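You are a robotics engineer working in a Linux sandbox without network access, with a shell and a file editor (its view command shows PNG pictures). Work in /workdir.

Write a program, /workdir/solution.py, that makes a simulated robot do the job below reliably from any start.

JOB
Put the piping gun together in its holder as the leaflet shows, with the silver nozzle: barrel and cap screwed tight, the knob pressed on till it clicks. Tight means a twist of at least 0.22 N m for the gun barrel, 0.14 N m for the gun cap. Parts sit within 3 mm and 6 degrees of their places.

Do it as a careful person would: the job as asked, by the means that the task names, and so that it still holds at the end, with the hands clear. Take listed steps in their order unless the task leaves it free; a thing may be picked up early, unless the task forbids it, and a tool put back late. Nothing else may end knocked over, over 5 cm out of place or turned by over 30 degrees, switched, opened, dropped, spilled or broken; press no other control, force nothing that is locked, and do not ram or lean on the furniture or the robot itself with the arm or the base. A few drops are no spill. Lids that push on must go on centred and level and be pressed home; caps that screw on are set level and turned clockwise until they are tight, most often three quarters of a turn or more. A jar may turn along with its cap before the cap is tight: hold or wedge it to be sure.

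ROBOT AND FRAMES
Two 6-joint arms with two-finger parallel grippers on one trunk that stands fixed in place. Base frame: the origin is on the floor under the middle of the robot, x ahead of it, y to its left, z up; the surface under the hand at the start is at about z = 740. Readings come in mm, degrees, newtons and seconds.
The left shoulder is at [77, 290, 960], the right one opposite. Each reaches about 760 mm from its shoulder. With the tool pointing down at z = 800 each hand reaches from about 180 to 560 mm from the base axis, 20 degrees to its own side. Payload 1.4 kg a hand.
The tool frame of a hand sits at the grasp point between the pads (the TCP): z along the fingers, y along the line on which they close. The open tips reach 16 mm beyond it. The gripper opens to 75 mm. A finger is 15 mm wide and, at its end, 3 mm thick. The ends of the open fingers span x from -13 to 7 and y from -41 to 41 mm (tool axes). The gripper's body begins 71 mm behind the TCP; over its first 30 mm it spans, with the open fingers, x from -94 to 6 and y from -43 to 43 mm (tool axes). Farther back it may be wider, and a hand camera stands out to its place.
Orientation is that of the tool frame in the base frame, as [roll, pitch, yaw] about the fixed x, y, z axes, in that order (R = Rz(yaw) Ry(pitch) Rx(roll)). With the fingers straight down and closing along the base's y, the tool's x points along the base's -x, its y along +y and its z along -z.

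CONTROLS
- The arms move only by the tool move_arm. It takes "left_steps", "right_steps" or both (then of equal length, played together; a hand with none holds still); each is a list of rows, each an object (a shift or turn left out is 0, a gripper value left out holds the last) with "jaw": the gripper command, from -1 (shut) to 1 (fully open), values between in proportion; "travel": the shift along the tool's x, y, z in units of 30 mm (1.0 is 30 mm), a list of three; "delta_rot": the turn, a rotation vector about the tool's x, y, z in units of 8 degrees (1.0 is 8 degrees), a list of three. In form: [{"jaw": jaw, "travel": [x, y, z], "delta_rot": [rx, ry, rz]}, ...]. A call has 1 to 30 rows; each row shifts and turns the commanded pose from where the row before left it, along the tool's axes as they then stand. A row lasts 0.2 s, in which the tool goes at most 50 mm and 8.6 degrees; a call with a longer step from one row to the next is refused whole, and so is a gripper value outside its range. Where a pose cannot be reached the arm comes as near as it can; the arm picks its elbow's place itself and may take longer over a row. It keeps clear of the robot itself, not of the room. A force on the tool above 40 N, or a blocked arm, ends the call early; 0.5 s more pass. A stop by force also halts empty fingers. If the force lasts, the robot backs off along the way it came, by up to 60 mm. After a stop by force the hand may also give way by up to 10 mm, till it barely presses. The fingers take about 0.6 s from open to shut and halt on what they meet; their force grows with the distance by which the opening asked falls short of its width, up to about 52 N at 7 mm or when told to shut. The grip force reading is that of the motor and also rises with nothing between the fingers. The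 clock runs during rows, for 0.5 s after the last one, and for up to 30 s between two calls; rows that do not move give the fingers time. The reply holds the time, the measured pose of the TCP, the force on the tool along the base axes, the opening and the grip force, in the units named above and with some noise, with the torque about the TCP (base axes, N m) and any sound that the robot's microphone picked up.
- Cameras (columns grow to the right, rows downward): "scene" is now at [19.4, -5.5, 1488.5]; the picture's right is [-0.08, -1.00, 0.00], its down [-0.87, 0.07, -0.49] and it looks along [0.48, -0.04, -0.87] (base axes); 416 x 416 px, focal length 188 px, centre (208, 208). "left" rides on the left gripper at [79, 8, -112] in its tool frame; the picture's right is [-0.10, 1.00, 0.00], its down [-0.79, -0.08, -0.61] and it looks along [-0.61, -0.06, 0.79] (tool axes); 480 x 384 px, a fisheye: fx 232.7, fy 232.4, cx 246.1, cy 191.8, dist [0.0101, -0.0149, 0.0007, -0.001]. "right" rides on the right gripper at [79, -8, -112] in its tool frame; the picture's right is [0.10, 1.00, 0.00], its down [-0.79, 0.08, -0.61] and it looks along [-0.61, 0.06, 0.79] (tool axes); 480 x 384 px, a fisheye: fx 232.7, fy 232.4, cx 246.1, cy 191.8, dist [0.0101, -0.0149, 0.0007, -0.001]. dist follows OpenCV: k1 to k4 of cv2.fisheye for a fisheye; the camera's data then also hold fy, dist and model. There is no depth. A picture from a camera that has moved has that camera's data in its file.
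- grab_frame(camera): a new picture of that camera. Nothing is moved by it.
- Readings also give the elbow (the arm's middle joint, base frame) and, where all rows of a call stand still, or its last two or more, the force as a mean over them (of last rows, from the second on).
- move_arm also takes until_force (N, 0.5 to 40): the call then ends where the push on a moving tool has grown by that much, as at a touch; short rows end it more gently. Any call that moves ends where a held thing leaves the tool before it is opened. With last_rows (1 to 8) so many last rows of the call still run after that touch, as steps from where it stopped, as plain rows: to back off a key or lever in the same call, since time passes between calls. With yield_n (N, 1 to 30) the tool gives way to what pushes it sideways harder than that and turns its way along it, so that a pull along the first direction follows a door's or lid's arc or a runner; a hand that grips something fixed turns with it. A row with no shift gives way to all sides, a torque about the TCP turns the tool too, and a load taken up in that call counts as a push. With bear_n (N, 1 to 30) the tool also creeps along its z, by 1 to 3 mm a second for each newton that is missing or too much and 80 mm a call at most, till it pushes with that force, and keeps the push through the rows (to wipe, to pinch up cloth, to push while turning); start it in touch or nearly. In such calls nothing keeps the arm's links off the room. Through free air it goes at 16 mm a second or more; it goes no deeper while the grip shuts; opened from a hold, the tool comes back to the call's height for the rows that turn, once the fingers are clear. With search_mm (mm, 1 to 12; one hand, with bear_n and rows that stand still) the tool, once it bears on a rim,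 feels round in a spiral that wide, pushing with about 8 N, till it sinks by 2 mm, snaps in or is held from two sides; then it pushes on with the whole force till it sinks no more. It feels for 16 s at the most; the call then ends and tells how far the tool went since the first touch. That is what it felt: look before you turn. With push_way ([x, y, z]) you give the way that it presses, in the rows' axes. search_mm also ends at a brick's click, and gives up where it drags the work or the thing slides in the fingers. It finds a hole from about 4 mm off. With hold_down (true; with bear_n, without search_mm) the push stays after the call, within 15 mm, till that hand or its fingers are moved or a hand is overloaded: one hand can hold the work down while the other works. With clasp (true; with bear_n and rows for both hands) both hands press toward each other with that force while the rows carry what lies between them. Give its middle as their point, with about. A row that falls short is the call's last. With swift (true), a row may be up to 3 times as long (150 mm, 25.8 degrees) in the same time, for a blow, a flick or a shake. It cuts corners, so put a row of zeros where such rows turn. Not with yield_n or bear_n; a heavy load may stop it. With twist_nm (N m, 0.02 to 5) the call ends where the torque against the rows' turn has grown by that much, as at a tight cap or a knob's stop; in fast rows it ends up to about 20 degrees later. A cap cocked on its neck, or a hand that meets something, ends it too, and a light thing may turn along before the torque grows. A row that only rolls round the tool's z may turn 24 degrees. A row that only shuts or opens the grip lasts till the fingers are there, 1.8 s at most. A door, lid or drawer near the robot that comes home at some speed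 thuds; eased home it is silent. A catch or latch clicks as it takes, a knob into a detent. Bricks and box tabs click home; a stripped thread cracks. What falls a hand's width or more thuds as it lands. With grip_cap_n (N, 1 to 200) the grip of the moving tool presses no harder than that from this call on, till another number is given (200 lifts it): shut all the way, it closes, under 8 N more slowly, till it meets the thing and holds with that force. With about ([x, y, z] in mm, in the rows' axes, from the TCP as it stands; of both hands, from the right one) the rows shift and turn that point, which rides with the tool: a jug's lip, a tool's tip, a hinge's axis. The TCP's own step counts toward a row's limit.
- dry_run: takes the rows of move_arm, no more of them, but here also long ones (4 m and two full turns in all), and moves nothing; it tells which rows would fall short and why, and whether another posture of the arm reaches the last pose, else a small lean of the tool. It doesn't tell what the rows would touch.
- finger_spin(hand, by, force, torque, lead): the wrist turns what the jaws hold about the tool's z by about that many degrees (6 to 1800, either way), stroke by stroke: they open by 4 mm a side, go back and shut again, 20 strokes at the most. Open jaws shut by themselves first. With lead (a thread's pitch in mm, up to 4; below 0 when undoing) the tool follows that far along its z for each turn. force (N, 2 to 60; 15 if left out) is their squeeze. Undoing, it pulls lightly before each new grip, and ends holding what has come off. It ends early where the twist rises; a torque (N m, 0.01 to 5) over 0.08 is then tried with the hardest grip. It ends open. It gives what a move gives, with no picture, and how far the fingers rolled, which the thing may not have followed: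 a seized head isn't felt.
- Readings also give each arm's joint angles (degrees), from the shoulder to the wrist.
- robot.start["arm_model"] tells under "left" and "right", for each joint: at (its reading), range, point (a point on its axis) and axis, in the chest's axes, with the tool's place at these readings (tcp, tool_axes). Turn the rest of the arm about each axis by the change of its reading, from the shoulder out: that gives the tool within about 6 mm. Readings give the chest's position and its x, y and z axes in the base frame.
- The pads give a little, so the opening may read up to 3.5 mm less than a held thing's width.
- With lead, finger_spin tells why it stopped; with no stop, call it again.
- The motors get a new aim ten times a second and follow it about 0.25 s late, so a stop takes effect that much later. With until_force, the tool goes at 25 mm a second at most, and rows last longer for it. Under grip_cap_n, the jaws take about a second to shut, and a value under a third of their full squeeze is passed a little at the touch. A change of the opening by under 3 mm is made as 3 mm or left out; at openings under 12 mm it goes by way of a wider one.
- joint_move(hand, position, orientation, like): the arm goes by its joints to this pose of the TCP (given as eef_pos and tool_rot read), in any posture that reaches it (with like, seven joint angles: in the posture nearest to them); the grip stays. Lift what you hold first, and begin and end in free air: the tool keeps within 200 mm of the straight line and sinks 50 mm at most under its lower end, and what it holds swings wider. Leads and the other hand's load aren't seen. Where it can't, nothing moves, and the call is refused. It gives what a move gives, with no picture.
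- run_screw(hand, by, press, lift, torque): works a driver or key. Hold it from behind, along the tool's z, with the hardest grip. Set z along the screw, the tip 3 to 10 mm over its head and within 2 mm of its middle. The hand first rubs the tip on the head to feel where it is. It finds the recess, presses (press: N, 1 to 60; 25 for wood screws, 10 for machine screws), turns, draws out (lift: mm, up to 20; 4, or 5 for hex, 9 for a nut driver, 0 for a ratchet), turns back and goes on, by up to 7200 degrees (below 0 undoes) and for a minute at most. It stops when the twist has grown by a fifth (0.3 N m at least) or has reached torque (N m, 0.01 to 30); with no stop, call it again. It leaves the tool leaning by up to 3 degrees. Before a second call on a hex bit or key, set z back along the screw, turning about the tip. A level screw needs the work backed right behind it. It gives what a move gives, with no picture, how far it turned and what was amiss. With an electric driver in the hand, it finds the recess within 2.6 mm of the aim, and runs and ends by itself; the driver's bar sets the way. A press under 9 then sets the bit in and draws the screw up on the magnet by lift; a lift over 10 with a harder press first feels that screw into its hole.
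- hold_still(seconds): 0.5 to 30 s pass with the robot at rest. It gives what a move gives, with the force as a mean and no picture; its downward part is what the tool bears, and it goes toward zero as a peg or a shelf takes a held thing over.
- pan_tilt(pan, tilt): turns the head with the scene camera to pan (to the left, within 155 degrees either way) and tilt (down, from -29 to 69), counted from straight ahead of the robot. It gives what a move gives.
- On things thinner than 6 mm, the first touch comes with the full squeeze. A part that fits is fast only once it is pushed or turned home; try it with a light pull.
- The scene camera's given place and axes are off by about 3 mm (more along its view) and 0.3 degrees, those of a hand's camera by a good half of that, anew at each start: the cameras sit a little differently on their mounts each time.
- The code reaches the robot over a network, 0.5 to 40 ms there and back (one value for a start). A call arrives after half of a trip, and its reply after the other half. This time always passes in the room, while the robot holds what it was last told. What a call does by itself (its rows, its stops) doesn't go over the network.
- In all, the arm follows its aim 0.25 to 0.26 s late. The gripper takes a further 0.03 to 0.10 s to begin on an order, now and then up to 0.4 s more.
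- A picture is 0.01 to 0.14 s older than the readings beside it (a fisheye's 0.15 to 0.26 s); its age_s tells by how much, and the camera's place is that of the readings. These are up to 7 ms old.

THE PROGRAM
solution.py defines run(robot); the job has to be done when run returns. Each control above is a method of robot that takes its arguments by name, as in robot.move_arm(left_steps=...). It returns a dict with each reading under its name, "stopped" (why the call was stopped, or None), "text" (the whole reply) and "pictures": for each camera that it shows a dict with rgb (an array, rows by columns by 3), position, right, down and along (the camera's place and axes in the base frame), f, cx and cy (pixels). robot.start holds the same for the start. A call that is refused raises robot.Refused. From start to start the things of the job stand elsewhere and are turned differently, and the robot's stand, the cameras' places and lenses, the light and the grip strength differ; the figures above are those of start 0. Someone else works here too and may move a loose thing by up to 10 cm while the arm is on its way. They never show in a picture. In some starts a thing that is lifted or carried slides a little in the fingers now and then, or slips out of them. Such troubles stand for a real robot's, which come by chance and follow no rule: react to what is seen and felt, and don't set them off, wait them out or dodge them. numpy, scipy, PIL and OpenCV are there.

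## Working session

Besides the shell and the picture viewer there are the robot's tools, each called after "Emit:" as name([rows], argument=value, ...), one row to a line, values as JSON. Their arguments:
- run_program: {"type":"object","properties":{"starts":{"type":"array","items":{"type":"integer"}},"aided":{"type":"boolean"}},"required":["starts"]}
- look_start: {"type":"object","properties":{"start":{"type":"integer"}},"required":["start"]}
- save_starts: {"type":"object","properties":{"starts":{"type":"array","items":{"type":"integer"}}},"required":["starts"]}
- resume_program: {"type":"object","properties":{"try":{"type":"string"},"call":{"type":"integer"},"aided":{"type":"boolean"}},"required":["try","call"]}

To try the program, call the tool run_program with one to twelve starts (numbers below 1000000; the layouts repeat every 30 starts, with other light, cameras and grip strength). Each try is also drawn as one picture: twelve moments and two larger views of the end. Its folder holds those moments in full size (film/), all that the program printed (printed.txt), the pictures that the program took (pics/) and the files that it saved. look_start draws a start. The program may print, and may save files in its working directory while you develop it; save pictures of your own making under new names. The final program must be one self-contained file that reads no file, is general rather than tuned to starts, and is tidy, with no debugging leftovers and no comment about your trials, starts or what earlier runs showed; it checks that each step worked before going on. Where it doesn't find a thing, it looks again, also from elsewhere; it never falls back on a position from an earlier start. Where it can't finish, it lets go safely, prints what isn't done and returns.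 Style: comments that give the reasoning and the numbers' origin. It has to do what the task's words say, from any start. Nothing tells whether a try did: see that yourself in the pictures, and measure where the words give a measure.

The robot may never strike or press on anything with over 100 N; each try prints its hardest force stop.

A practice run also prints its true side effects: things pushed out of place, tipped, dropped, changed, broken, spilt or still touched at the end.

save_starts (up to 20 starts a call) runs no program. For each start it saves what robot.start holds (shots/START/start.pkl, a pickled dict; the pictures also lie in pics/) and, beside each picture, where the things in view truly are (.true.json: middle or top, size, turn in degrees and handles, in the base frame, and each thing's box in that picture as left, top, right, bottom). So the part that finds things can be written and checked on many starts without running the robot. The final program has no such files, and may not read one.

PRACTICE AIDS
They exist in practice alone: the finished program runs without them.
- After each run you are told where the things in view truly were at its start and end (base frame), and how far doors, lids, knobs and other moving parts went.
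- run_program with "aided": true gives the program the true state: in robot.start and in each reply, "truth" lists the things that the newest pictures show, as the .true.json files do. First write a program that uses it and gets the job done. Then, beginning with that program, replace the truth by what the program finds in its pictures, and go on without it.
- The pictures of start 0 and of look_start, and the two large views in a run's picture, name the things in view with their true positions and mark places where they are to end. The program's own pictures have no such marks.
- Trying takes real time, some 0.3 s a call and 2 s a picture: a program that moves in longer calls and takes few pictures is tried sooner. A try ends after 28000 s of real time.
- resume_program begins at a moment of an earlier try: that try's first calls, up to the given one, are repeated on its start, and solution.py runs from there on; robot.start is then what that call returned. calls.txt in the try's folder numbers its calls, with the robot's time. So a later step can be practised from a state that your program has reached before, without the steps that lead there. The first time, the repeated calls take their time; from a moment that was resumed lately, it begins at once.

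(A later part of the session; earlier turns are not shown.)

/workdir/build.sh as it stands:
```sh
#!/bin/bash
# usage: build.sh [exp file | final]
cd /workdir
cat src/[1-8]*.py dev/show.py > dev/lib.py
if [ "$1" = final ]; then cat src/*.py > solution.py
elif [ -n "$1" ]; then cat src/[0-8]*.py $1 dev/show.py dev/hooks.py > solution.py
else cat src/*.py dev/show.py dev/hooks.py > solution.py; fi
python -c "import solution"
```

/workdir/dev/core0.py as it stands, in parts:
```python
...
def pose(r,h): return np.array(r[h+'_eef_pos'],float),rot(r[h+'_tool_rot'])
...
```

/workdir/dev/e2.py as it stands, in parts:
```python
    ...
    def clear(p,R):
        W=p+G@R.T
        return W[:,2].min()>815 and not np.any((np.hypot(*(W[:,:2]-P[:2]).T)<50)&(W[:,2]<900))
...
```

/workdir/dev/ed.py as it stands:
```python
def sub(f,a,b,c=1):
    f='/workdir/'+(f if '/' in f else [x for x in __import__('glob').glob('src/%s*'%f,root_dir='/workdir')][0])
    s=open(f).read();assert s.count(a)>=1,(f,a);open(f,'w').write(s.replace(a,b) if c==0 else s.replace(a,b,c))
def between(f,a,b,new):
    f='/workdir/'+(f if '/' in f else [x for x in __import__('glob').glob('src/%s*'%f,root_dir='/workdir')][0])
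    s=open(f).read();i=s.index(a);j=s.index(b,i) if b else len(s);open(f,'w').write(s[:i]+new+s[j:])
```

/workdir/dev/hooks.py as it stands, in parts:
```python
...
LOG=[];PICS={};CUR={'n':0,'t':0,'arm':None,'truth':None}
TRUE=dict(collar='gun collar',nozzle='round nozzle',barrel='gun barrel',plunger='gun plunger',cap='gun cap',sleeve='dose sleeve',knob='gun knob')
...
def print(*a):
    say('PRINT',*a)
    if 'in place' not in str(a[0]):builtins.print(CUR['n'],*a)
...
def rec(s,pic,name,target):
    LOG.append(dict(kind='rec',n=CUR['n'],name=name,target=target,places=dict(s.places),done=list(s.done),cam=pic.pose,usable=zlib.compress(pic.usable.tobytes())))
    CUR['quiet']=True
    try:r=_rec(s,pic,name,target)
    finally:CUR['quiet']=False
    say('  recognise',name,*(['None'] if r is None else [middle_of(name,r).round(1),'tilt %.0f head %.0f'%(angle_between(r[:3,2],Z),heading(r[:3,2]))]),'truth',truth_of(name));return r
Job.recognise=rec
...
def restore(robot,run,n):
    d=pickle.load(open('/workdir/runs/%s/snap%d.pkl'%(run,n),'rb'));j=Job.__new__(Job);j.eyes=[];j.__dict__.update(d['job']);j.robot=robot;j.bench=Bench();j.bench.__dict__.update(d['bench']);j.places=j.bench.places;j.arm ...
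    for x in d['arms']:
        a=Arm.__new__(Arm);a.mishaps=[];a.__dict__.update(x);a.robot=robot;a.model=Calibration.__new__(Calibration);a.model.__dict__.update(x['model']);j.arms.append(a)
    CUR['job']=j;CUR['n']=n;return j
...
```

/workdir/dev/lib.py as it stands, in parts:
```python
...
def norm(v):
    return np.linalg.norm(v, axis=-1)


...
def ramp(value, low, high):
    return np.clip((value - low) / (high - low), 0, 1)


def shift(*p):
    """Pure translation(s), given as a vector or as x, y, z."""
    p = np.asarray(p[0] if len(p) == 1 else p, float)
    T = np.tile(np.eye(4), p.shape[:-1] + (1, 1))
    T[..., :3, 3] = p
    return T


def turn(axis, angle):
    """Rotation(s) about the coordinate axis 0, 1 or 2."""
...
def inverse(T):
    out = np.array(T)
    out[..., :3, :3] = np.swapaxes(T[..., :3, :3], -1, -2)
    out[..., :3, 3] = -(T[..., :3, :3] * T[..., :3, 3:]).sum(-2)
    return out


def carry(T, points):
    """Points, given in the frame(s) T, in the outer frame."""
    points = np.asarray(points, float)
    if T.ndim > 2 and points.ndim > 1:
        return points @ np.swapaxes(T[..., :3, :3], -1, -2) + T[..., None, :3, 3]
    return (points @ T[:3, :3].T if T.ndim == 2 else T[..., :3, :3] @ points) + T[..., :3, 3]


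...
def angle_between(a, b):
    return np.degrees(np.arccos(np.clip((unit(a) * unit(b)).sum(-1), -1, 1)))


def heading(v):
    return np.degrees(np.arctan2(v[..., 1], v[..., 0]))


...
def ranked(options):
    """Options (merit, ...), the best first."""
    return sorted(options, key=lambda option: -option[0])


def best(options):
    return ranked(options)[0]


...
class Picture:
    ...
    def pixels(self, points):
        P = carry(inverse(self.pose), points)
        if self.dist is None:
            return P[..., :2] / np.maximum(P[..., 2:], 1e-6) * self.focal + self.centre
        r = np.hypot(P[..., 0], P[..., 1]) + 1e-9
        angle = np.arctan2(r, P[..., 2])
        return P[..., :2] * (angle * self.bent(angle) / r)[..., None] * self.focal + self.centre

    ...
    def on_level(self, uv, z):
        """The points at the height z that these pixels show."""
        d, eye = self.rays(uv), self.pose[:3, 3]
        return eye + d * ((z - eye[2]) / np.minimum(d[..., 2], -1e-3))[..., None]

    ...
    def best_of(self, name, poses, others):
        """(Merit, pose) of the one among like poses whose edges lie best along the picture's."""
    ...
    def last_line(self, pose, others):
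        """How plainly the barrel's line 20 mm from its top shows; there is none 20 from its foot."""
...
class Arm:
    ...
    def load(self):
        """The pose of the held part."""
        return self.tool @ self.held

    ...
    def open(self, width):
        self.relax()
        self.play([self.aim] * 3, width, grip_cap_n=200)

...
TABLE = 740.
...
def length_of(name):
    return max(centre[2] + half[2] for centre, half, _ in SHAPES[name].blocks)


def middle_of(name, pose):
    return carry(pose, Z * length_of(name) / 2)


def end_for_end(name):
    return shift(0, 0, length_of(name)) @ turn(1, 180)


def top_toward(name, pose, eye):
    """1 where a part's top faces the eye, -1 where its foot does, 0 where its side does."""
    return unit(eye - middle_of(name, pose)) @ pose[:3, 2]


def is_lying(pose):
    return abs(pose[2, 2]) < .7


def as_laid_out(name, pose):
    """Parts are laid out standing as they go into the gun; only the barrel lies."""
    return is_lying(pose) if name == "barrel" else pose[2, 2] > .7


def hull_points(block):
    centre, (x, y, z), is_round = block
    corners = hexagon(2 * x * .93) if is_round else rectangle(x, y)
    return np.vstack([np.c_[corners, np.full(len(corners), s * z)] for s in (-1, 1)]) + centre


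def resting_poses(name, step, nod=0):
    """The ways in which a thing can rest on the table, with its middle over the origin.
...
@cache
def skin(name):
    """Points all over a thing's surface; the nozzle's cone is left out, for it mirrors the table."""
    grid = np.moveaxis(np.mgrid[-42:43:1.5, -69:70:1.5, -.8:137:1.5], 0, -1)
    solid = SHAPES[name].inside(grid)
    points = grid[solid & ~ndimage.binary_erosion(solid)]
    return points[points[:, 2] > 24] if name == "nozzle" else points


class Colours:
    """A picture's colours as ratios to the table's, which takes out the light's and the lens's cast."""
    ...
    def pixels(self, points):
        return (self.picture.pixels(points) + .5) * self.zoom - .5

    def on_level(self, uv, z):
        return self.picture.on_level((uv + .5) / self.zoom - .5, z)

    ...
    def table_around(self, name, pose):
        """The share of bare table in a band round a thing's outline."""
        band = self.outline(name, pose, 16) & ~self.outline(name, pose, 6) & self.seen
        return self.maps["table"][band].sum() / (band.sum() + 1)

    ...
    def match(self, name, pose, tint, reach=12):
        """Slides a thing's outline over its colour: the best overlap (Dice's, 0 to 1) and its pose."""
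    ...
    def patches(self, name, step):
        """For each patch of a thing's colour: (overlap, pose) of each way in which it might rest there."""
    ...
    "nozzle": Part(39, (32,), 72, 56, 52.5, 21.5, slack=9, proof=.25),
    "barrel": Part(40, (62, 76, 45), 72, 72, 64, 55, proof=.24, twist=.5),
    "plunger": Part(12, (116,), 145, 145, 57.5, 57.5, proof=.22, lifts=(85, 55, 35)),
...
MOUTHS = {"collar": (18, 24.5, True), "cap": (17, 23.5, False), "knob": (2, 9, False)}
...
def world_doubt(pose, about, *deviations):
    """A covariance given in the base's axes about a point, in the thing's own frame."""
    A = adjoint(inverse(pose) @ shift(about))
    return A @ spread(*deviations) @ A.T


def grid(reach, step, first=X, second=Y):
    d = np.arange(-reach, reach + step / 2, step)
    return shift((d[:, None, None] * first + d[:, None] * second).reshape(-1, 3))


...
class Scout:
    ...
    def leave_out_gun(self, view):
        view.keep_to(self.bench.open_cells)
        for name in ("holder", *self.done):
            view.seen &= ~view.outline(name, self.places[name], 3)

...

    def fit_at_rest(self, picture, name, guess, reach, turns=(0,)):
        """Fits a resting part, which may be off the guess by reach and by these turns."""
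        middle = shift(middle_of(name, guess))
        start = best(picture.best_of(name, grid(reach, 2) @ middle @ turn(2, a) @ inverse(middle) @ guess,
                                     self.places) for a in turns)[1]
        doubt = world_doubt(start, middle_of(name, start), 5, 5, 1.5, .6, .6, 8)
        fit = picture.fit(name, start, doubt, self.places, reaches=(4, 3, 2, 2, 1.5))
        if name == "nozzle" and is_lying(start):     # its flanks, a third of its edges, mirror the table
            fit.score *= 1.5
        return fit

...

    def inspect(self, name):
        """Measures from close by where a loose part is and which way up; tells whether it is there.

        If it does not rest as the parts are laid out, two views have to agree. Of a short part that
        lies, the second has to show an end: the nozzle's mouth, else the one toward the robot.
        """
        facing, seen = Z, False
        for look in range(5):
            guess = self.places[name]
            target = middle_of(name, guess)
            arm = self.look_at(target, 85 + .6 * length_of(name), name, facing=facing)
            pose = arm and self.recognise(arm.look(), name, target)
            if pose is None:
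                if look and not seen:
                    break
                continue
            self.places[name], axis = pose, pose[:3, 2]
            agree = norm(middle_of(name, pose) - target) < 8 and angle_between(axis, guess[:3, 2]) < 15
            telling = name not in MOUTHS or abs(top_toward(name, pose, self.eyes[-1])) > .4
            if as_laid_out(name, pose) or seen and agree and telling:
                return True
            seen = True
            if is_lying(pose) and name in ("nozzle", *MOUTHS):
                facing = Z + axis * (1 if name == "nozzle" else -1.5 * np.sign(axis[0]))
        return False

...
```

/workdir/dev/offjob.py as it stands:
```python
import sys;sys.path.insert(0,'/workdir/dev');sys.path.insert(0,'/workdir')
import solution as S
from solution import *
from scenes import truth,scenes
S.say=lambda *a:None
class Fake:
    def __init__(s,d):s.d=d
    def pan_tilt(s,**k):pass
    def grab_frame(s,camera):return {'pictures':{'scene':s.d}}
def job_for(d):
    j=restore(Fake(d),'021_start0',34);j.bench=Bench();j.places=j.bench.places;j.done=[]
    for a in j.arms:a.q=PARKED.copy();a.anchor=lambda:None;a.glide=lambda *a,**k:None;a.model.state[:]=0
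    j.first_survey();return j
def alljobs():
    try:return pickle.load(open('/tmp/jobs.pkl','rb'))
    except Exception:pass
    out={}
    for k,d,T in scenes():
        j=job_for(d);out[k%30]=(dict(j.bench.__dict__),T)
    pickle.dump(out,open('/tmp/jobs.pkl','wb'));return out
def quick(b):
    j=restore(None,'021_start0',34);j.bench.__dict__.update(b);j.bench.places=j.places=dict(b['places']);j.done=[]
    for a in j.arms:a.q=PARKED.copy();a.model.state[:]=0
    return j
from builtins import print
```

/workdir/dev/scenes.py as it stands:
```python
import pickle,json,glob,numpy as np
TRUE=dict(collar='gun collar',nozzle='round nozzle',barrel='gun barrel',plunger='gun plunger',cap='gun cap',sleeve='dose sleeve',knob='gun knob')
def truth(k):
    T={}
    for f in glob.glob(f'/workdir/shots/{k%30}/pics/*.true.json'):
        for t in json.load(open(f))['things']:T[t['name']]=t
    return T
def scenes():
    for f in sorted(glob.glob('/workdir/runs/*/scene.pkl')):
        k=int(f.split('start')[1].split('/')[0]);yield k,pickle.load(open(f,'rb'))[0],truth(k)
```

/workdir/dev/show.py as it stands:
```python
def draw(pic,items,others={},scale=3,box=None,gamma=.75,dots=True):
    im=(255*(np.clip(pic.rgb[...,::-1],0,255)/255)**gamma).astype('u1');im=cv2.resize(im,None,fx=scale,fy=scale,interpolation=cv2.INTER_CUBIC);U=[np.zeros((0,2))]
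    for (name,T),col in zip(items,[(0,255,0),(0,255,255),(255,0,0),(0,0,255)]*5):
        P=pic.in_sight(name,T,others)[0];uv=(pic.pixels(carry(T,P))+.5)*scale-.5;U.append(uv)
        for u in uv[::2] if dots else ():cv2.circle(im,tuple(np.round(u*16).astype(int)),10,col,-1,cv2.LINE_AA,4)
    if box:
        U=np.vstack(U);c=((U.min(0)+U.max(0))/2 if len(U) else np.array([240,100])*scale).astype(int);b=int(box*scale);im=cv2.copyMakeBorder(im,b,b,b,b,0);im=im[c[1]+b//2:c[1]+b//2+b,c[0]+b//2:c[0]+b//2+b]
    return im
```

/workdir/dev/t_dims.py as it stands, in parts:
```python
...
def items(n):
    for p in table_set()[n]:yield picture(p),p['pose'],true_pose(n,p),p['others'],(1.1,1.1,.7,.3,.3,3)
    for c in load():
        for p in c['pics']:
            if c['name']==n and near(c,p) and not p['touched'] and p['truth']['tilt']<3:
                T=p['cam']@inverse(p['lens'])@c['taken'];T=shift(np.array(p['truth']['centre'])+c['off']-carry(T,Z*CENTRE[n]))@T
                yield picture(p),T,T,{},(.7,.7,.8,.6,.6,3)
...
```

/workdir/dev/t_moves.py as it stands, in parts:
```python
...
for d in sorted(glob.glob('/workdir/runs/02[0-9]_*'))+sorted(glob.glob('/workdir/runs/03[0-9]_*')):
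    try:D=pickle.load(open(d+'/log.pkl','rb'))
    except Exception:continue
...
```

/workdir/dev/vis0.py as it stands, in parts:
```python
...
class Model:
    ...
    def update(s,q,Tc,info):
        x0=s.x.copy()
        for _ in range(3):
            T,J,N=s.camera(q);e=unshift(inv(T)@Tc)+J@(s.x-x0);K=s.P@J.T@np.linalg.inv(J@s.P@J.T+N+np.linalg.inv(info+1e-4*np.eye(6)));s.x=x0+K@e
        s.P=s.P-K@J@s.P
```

View /workdir/v/a.png

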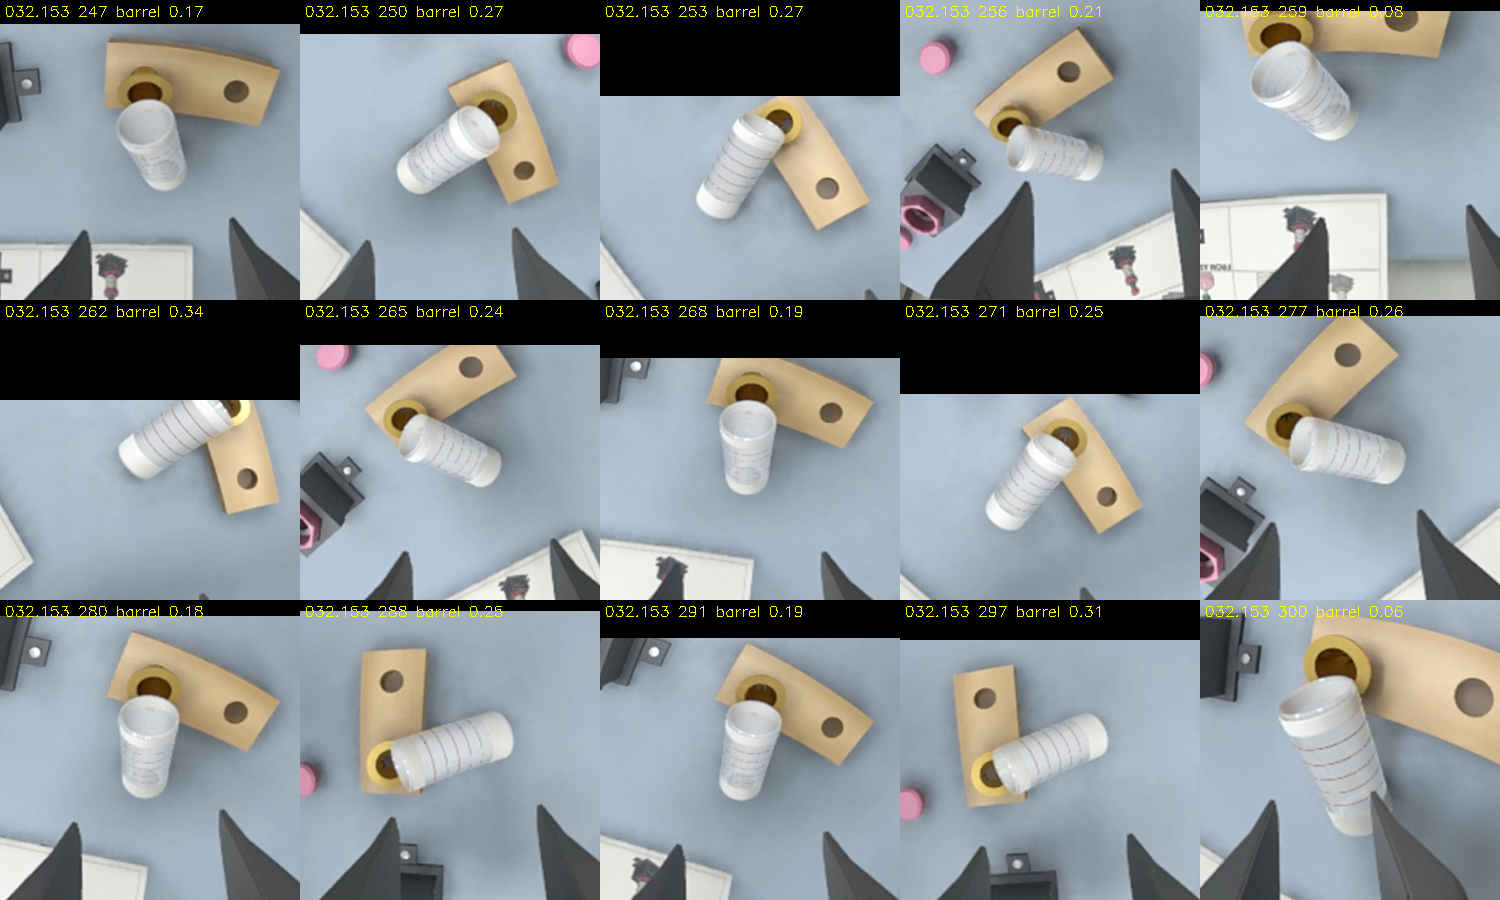

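```bash
cd /workdir && PYTHONPATH=dev python - <<'E'
from ed import *
between('60','def as_laid_out','\n\ndef hull_points','''def as_laid_out(name, pose):
    """Parts are laid out on the bare table, standing as they go into the gun; only the barrel lies."""
    tilt, height = (90, 20) if name == "barrel" else (0, 0)
    return abs(angle_between(pose[:3, 2], Z) - tilt) < 5 and pose[2, 3] - TABLE < height + 7
''')
sub('60','''@cache
def skin(name):''','''def propped_poses(name):
    """Ways in which a fallen part may lean against something, or lie on the nozzle block, 20 high."""
    ways = [turn(2, a) @ turn(1, tilt) for tilt in range(0, 181, 15)
            for a in np.linspace(0, 360, 1 + int(24 * np.sin(np.radians(tilt))), endpoint=False)]
    return [shift(0, 0, TABLE + z - carry(T, skin(name))[:, 2].min()) @ T for T in ways for z in (0, 20)]


@cache
def skin(name):''')
between('80','    def fit_at_rest(self','    def inspect(self','''    def fit_at_rest(self, picture, name, guess, reach, turns=(0,), propped=False):
        """Fits a resting part, which may be off the guess by reach and by these turns."""
        middle = shift(middle_of(name, guess))
        start = best(picture.best_of(name, grid(reach, 2) @ middle @ turn(2, a) @ inverse(middle) @ guess,
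                                     self.places) for a in turns)[1]
        height, tilt = (8, 8) if propped else (1.5, .6)
        doubt = world_doubt(start, middle_of(name, start), 5, 5, height, tilt, tilt, 8)
        fit = picture.fit(name, start, doubt, self.places, reaches=(6, 5, 4) * propped + (4, 3, 2, 2, 1.5))
        if name == "nozzle" and is_lying(start):     # its flanks, a third of its edges, mirror the table
            fit.score *= 1.5
        return fit

    def judge(self, view, name, guess, propped=False):
        """(Merit, fit, overlap with its colour) for one way in which a part might rest."""
        picture = view.picture
        turns = (-5, 0, 5) if is_lying(guess) else range(0, 60, 6) if name == "collar" else (0,)
        fit = self.fit_at_rest(picture, name, guess, 8, turns, propped)
        overlap = view.match(name, fit.pose, view.tint(name), reach=1)[0]
        merit = fit.score + .5 * overlap - .12 * propped         # a freer fit always gains a little
        if name in MOUTHS:                                       # the outline hardly tells the ends apart
            inner, outer, mouth_up = MOUTHS[name]
            facing = top_toward(name, fit.pose, picture.pose[:3, 3])
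            hollow = picture.hollow(fit.pose, inner, outer, length_of(name) * (facing > 0))
            merit -= .4 * ramp(abs(facing), .2, .4) * abs(hollow - ((facing > 0) == mouth_up))
        return merit, fit, overlap

    def recognise(self, picture, name, target):
        """The pose of a loose part near a point, if its edges, its colour and its surroundings agree."""
        view = Colours(picture, self.bench.open_cells)
        self.leave_out_gun(view)
        by_colour = [pose for _, pose in ranked(way for ways in view.patches(name, 10) for way in ways)
                     if norm(middle_of(name, pose) - target) < 80]
        pixel = picture.pixels(middle_of(name, by_colour[0]) if by_colour else target)

        def at_pixel(way):
            middle = middle_of(name, way)
            return shift(picture.on_level(pixel, middle[2]) - middle) @ way

        by_edges = ranked(picture.best_of(name, grid(24, 2) @ at_pixel(way), self.places)
                          for way in resting_poses(name, 15))
        guesses = ([pose for pose in by_colour if is_lying(pose)][:4] + [pose for _, pose in by_edges[:3]]
                   + [pose for pose in by_colour if not is_lying(pose)][:4])
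        options = [self.judge(view, name, guess) for guess in guesses]
        if name in MOUTHS:
            options.append(self.judge(view, name, best(options)[1].pose @ end_for_end(name)))
        if by_colour and best(options)[1].score < .42:
            tint = view.tint(name)
            propped = ranked(view.match(name, at_pixel(way), tint) for way in propped_poses(name))
            options += [self.judge(view, name, guess, propped=True)
                        for guess in [pose for _, pose in propped[:12]] + [self.places[name]]]
        _, fit, overlap = best(options)
        if fit.score < .3 or overlap < .4 or view.table_around(name, fit.pose) < .3:
            return None
        if name != "barrel":
            return fit.pose
        (merit, pose), (other, _) = ranked(
            (end.score + picture.last_line(end.pose, self.places) / 2, end.pose)
            for end in (fit, self.fit_at_rest(picture, name, fit.pose @ end_for_end(name), 2)))
        return pose if merit - other > .06 else None

''')
sub('80','proof=.24, twist=.5)','proof=.24, lifts=(20,), twist=.5)')
E
./build.sh; cat > dev/t_rec3.py <<'E'
# t_rec3.py RUNGLOB[:lo-hi] : re-run recognise, compare with the truth
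from offjob import *
import glob,time
from builtins import print
np.set_printoptions(precision=0)
verbose='-v' in sys.argv;stat={}
for a in [a for a in sys.argv[1:] if a[0]!='-']:
  r,_,ns=a.partition(':');lo,hi=map(int,(ns or '0-99999').split('-'))
  for d in sorted(glob.glob('/workdir/runs/'+r.replace('.','_start'))):
    D=pickle.load(open(d+'/log.pkl','rb'));j=quick(D['bench'])
    for x in D['log']:
        if x['kind']!='rec' or not lo<=x['n']<=hi:continue
        n,name=x['n'],x['name'];p=Picture(D['pics'][n]);p.pose=x['cam'];p.usable=np.frombuffer(zlib.decompress(x['usable']),'u1').reshape(p.usable.shape)
        j.places.clear();j.places.update(x['places']);j.done=x['done'];S.LOG.clear();t0=time.process_time()
        q=j.recognise(p,name,x['target']);t=D['pics'][n]['truth'];t=t['things'] if isinstance(t,dict) else t
        t=[y for y in t or () if y['name']==TRUE[name]];t=t[0] if t else None
        there=t is not None and norm(np.array(t['centre'])-x['target'])<70
        sc=max(y['score'] for y in S.LOG if y['kind']=='fit')
        if q is None:k='miss' if there else 'none'
        else:k='ok' if t and norm(middle_of(name,q)-t['centre'])<16 and (abs(angle_between(q[:3,2],Z)-t['tilt'])<8 or name=='sleeve') else 'WRONG'
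        stat[name,k]=stat.get((name,k),0)+1
        if verbose or k not in('ok','none'):print(d[-12:],n,name,k,'%.2f'%sc,*([] if q is None else [middle_of(name,q),'tilt %.0f head %.0f'%(angle_between(q[:3,2],Z),heading(q[:3,2]))]),t and (t['centre'],t['tilt']),'%.0fs'%(time.process_time()-t0),flush=True)
print(sorted(stat.items()))
E
cd dev; python t_rec3.py 032.153:240-300 -v
```

```text
032_start153 247 barrel ok 0.42 [439. 223. 777.] tilt 64 head -160 ([431.0, 220.0, 778.0], 63) 3s
032_start153 250 barrel ok 0.53 [439. 223. 778.] tilt 63 head -160 ([431.0, 220.0, 778.0], 63) 3s
032_start153 253 barrel ok 0.47 [438. 224. 778.] tilt 63 head -160 ([431.0, 220.0, 778.0], 63) 3s
032_start153 256 barrel ok 0.33 [439. 224. 778.] tilt 64 head -160 ([431.0, 220.0, 778.0], 63) 3s
032_start153 259 barrel none 0.08 ([431.0, 220.0, 778.0], 63) 1s
032_start153 262 barrel ok 0.51 [440. 224. 777.] tilt 64 head -160 ([431.0, 220.0, 778.0], 63) 3s
032_start153 265 barrel miss 0.33 ([431.0, 220.0, 778.0], 63) 3s
032_start153 268 barrel ok 0.39 [439. 223. 777.] tilt 64 head -160 ([431.0, 220.0, 778.0], 63) 3s
032_start153 271 barrel ok 0.47 [439. 224. 777.] tilt 63 head -160 ([431.0, 220.0, 778.0], 63) 3s
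032_start153 277 barrel ok 0.45 [439. 224. 778.] tilt 64 head -160 ([431.0, 220.0, 778.0], 63) 3s
032_start153 280 barrel ok 0.42 [439. 223. 778.] tilt 64 head -160 ([431.0, 220.0, 778.0], 63) 3s
032_start153 288 barrel ok 0.45 [438. 223. 778.] tilt 63 head -160 ([431.0, 220.0, 778.0], 63) 3s
032_start153 291 barrel ok 0.45 [439. 224. 777.] tilt 64 head -160 ([431.0, 220.0, 778.0], 63) 3s
032_start153 297 barrel ok 0.44 [439. 223. 778.] tilt 63 head -160 ([431.0, 220.0, 778.0], 63) 3s
[(('barrel', 'miss'), 1), (('barrel', 'none'), 1), (('barrel', 'ok'), 12)]
```

```bash
cd /workdir; ls; wc -l src/*.py; cat build.sh; ls runs | tail -20
```

```text
build.sh
dev
ev.sh
exp
kin0.py
mont.py
pics
pr.sh
runs
shots
solution.py
src
start0
v
   14 src/00_head.py
  114 src/10_geometry.py
   64 src/20_kinematics.py
  146 src/30_shapes.py
  189 src/40_camera.py
  278 src/50_arm.py
  217 src/60_survey.py
  161 src/70_bench.py
  779 src/80_job.py
   11 src/90_run.py
 1973 total
#!/bin/bash
# usage: build.sh [exp file | final]
cd /workdir
cat src/[1-8]*.py dev/show.py > dev/lib.py
if [ "$1" = final ]; then cat src/*.py > solution.py
elif [ -n "$1" ]; then cat src/[0-8]*.py $1 dev/show.py dev/hooks.py > solution.py
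else cat src/*.py dev/show.py dev/hooks.py > solution.py; fi
python -c "import solution"
029_start87
029_start88
029_start89
029_start98
029_start99
030_start0
031_start121
031_start123
031_start126
031_start132
031_start136
031_start140
031_start145
031_start149
032_start126
032_start140
032_start149
032_start150
032_start153
032_start67
```

```bash
cd /workdir; cat src/00_head.py src/10_geometry.py src/20_kinematics.py
```

```text
"""Puts the piping gun together in its holder, in the leaflet's order: collar, silver nozzle (tip
down), barrel (screwed tight), plunger, cap (screwed tight), green sleeve, knob (till it clicks).

The hands truly lie some millimetres and degrees from where they are read, and the parts fit within
about a millimetre. So all is measured from the holder, with the hands' own cameras:

1. The head's camera finds the holder and the loose parts by their colours and outlines.
2. Each hand looks at the holder from six sides, which calibrates its arm.
3. Each part is looked at from close by, pinched, measured in the fingers, lowered on to the gun by
   feel, fastened where that is asked, and checked in a picture before the next one is begun.

A step that fails raises Trouble. The part is then sought afresh, wherever and however it now lies.
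Lengths are in mm and angles in degrees; poses are 4 x 4 matrices, in the base frame unless told.
"""
from dataclasses import dataclass
from functools import cache, cached_property
from itertools import product

import cv2
import numpy as np
from scipy import ndimage
from scipy.sparse import csgraph
from scipy.spatial.transform import Rotation

X, Y, Z = np.eye(3)


# ---------------------------------------------------------------- rigid motions

def norm(v):
    return np.linalg.norm(v, axis=-1)


def unit(v):
    v = np.asarray(v, float)
    return v / (norm(v)[..., None] + 1e-12)


def wrap(angle, period=360):
    return (angle + period / 2) % period - period / 2


def ramp(value, low, high):
    return np.clip((value - low) / (high - low), 0, 1)


def shift(*p):
    """Pure translation(s), given as a vector or as x, y, z."""
    p = np.asarray(p[0] if len(p) == 1 else p, float)
    T = np.tile(np.eye(4), p.shape[:-1] + (1, 1))
    T[..., :3, 3] = p
    return T


def turn(axis, angle):
    """Rotation(s) about the coordinate axis 0, 1 or 2."""
    a = np.radians(angle)
    T = np.tile(np.eye(4), np.shape(a) + (1, 1))
    i, j = (axis + 1) % 3, (axis + 2) % 3
    T[..., i, i] = T[..., j, j] = np.cos(a)
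    T[..., j, i], T[..., i, j] = np.sin(a), -np.sin(a)
    return T


def frame(R, p=(0, 0, 0)):
    T = np.eye(4)
    T[:3, :3], T[:3, 3] = R, p
    return T


def inverse(T):
    out = np.array(T)
    out[..., :3, :3] = np.swapaxes(T[..., :3, :3], -1, -2)
    out[..., :3, 3] = -(T[..., :3, :3] * T[..., :3, 3:]).sum(-2)
    return out


def carry(T, points):
    """Points, given in the frame(s) T, in the outer frame."""
    points = np.asarray(points, float)
    if T.ndim > 2 and points.ndim > 1:
        return points @ np.swapaxes(T[..., :3, :3], -1, -2) + T[..., None, :3, 3]
    return (points @ T[:3, :3].T if T.ndim == 2 else T[..., :3, :3] @ points) + T[..., :3, 3]


def motion(x):
    """The motion with the shift x[:3] and the rotation vector x[3:]."""
    return frame(cv2.Rodrigues(np.radians(np.asarray(x[3:], float)))[0], x[:3])


def amounts(T):
    """The inverse of motion()."""
    return np.r_[T[:3, 3], Rotation.from_matrix(T[:3, :3]).as_rotvec(degrees=True)]


def adjoint(T):
    """Takes a small motion from the frame T into the outer frame."""
    A = np.zeros((6, 6))
    A[:3, :3] = A[3:, 3:] = T[:3, :3]
    A[:3, 3:] = np.radians(np.cross(T[:3, 3], T[:3, :3].T).T)
    return A


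def swing(a, b):
    """The least rotation that takes the direction a to the direction b."""
    c = np.cross(a, b)
    return motion(np.r_[0, 0, 0, unit(c) * np.degrees(np.arctan2(norm(c), np.dot(a, b)))])


def angle_between(a, b):
    return np.degrees(np.arccos(np.clip((unit(a) * unit(b)).sum(-1), -1, 1)))


def heading(v):
    return np.degrees(np.arctan2(v[..., 1], v[..., 0]))


def spread(*deviations):
    return np.diag(np.square(np.array(deviations, float)))


def ranked(options):
    """Options (merit, ...), the best first."""
    return sorted(options, key=lambda option: -option[0])


def best(options):
    return ranked(options)[0]


# ---------------------------------------------------------------- kinematics
# Lengths and ranges are those of robot.start["arm_model"]; its third joint is locked and left out.

SIDE = {"left": 1, "right": -1}
SHOULDER = np.array([60., 300., 960.])
OUTSET, UPPER_ARM, FOREARM, WRIST, HAND = 20, 264, (245, 0, 60), 74, (-44, 0, -166.3)
LOWEST = np.array([-148, -88, 30, -88, 2, -118.])    # elbow: 30, short of the stretched arm at 14
HIGHEST = np.array([173, 118, 175, 88, 178, 118.])
DOWN = turn(1, 180)                                  # tool with its fingers down, closing along y


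def links(side, q):
    """The frames behind the six joints, and the tool's frame."""
    q = np.moveaxis(np.asarray(q, float), -1, 0)
    steps = (shift(SHOULDER * [1, side, 1]) @ turn(2, -side * q[0]),
             shift(OUTSET, 0, 0) @ turn(1, q[1]),
             shift(0, 0, UPPER_ARM) @ turn(1, q[2] - 90),
             shift(FOREARM) @ turn(1, q[3] - 90),
             shift(0, 0, -WRIST) @ turn(0, side * (q[4] - 90)),
             turn(2, side * q[5]),
             shift(HAND) @ DOWN)
    frames = [steps[0]]
    for step in steps[1:]:
        frames.append(frames[-1] @ step)
    return frames


def forward(side, q):
    return links(side, q)[-1]


def jacobian(side, q, point):
    """Shift of the point (mm) and turn of the tool (degrees) for one degree of each joint."""
    frames = links(side, q)[:6]
    axes = np.stack([F[..., :3, k] * s for F, k, s in
                     zip(frames, (2, 1, 1, 1, 0, 2), (-side, 1, 1, 1, side, side))], -1)
    levers = np.stack([point - F[..., :3, 3] for F in frames], -1)
    return np.concatenate([np.radians(np.cross(axes, levers, axis=-2)), axes], -2)


def joint_angles(side, T):
    """Joint angles for the tool pose(s) T, elbow up; NaN where the arm is too short."""
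    T = T @ DOWN @ shift(-np.array(HAND))
    w = T[..., :3, 3] - SHOULDER * [1, side, 1]
    azimuth = heading(w)
    R = turn(2, -azimuth) @ T
    pitch = np.arctan2(R[..., 0, 2], R[..., 2, 2])
    x = np.hypot(w[..., 0], w[..., 1]) + WRIST * np.sin(pitch) - OUTSET
    z = w[..., 2] + WRIST * np.cos(pitch)
    a, b, c = UPPER_ARM, norm(FOREARM), np.hypot(x, z)
    with np.errstate(invalid="ignore"):
        lean = 90 - np.degrees(np.arctan2(z, x) + np.arccos((a * a + c * c - b * b) / (2 * a * c)))
        elbow = 180 - np.degrees(np.arccos((a * a + b * b - c * c) / (2 * a * b))
                                 - np.arctan2(FOREARM[2], FOREARM[0]))
    return np.stack([-side * azimuth, lean, elbow, wrap(np.degrees(pitch) + 180 - lean - elbow),
                     90 - side * np.degrees(np.arcsin(np.clip(R[..., 1, 2], -1, 1))),
                     side * np.degrees(np.arctan2(R[..., 1, 0], R[..., 1, 1]))], -1)


def joint_room(q):
    """Degrees left to the nearest joint limit."""
    return np.nan_to_num(np.minimum(q - LOWEST, HIGHEST - q).min(-1), nan=-99)
```

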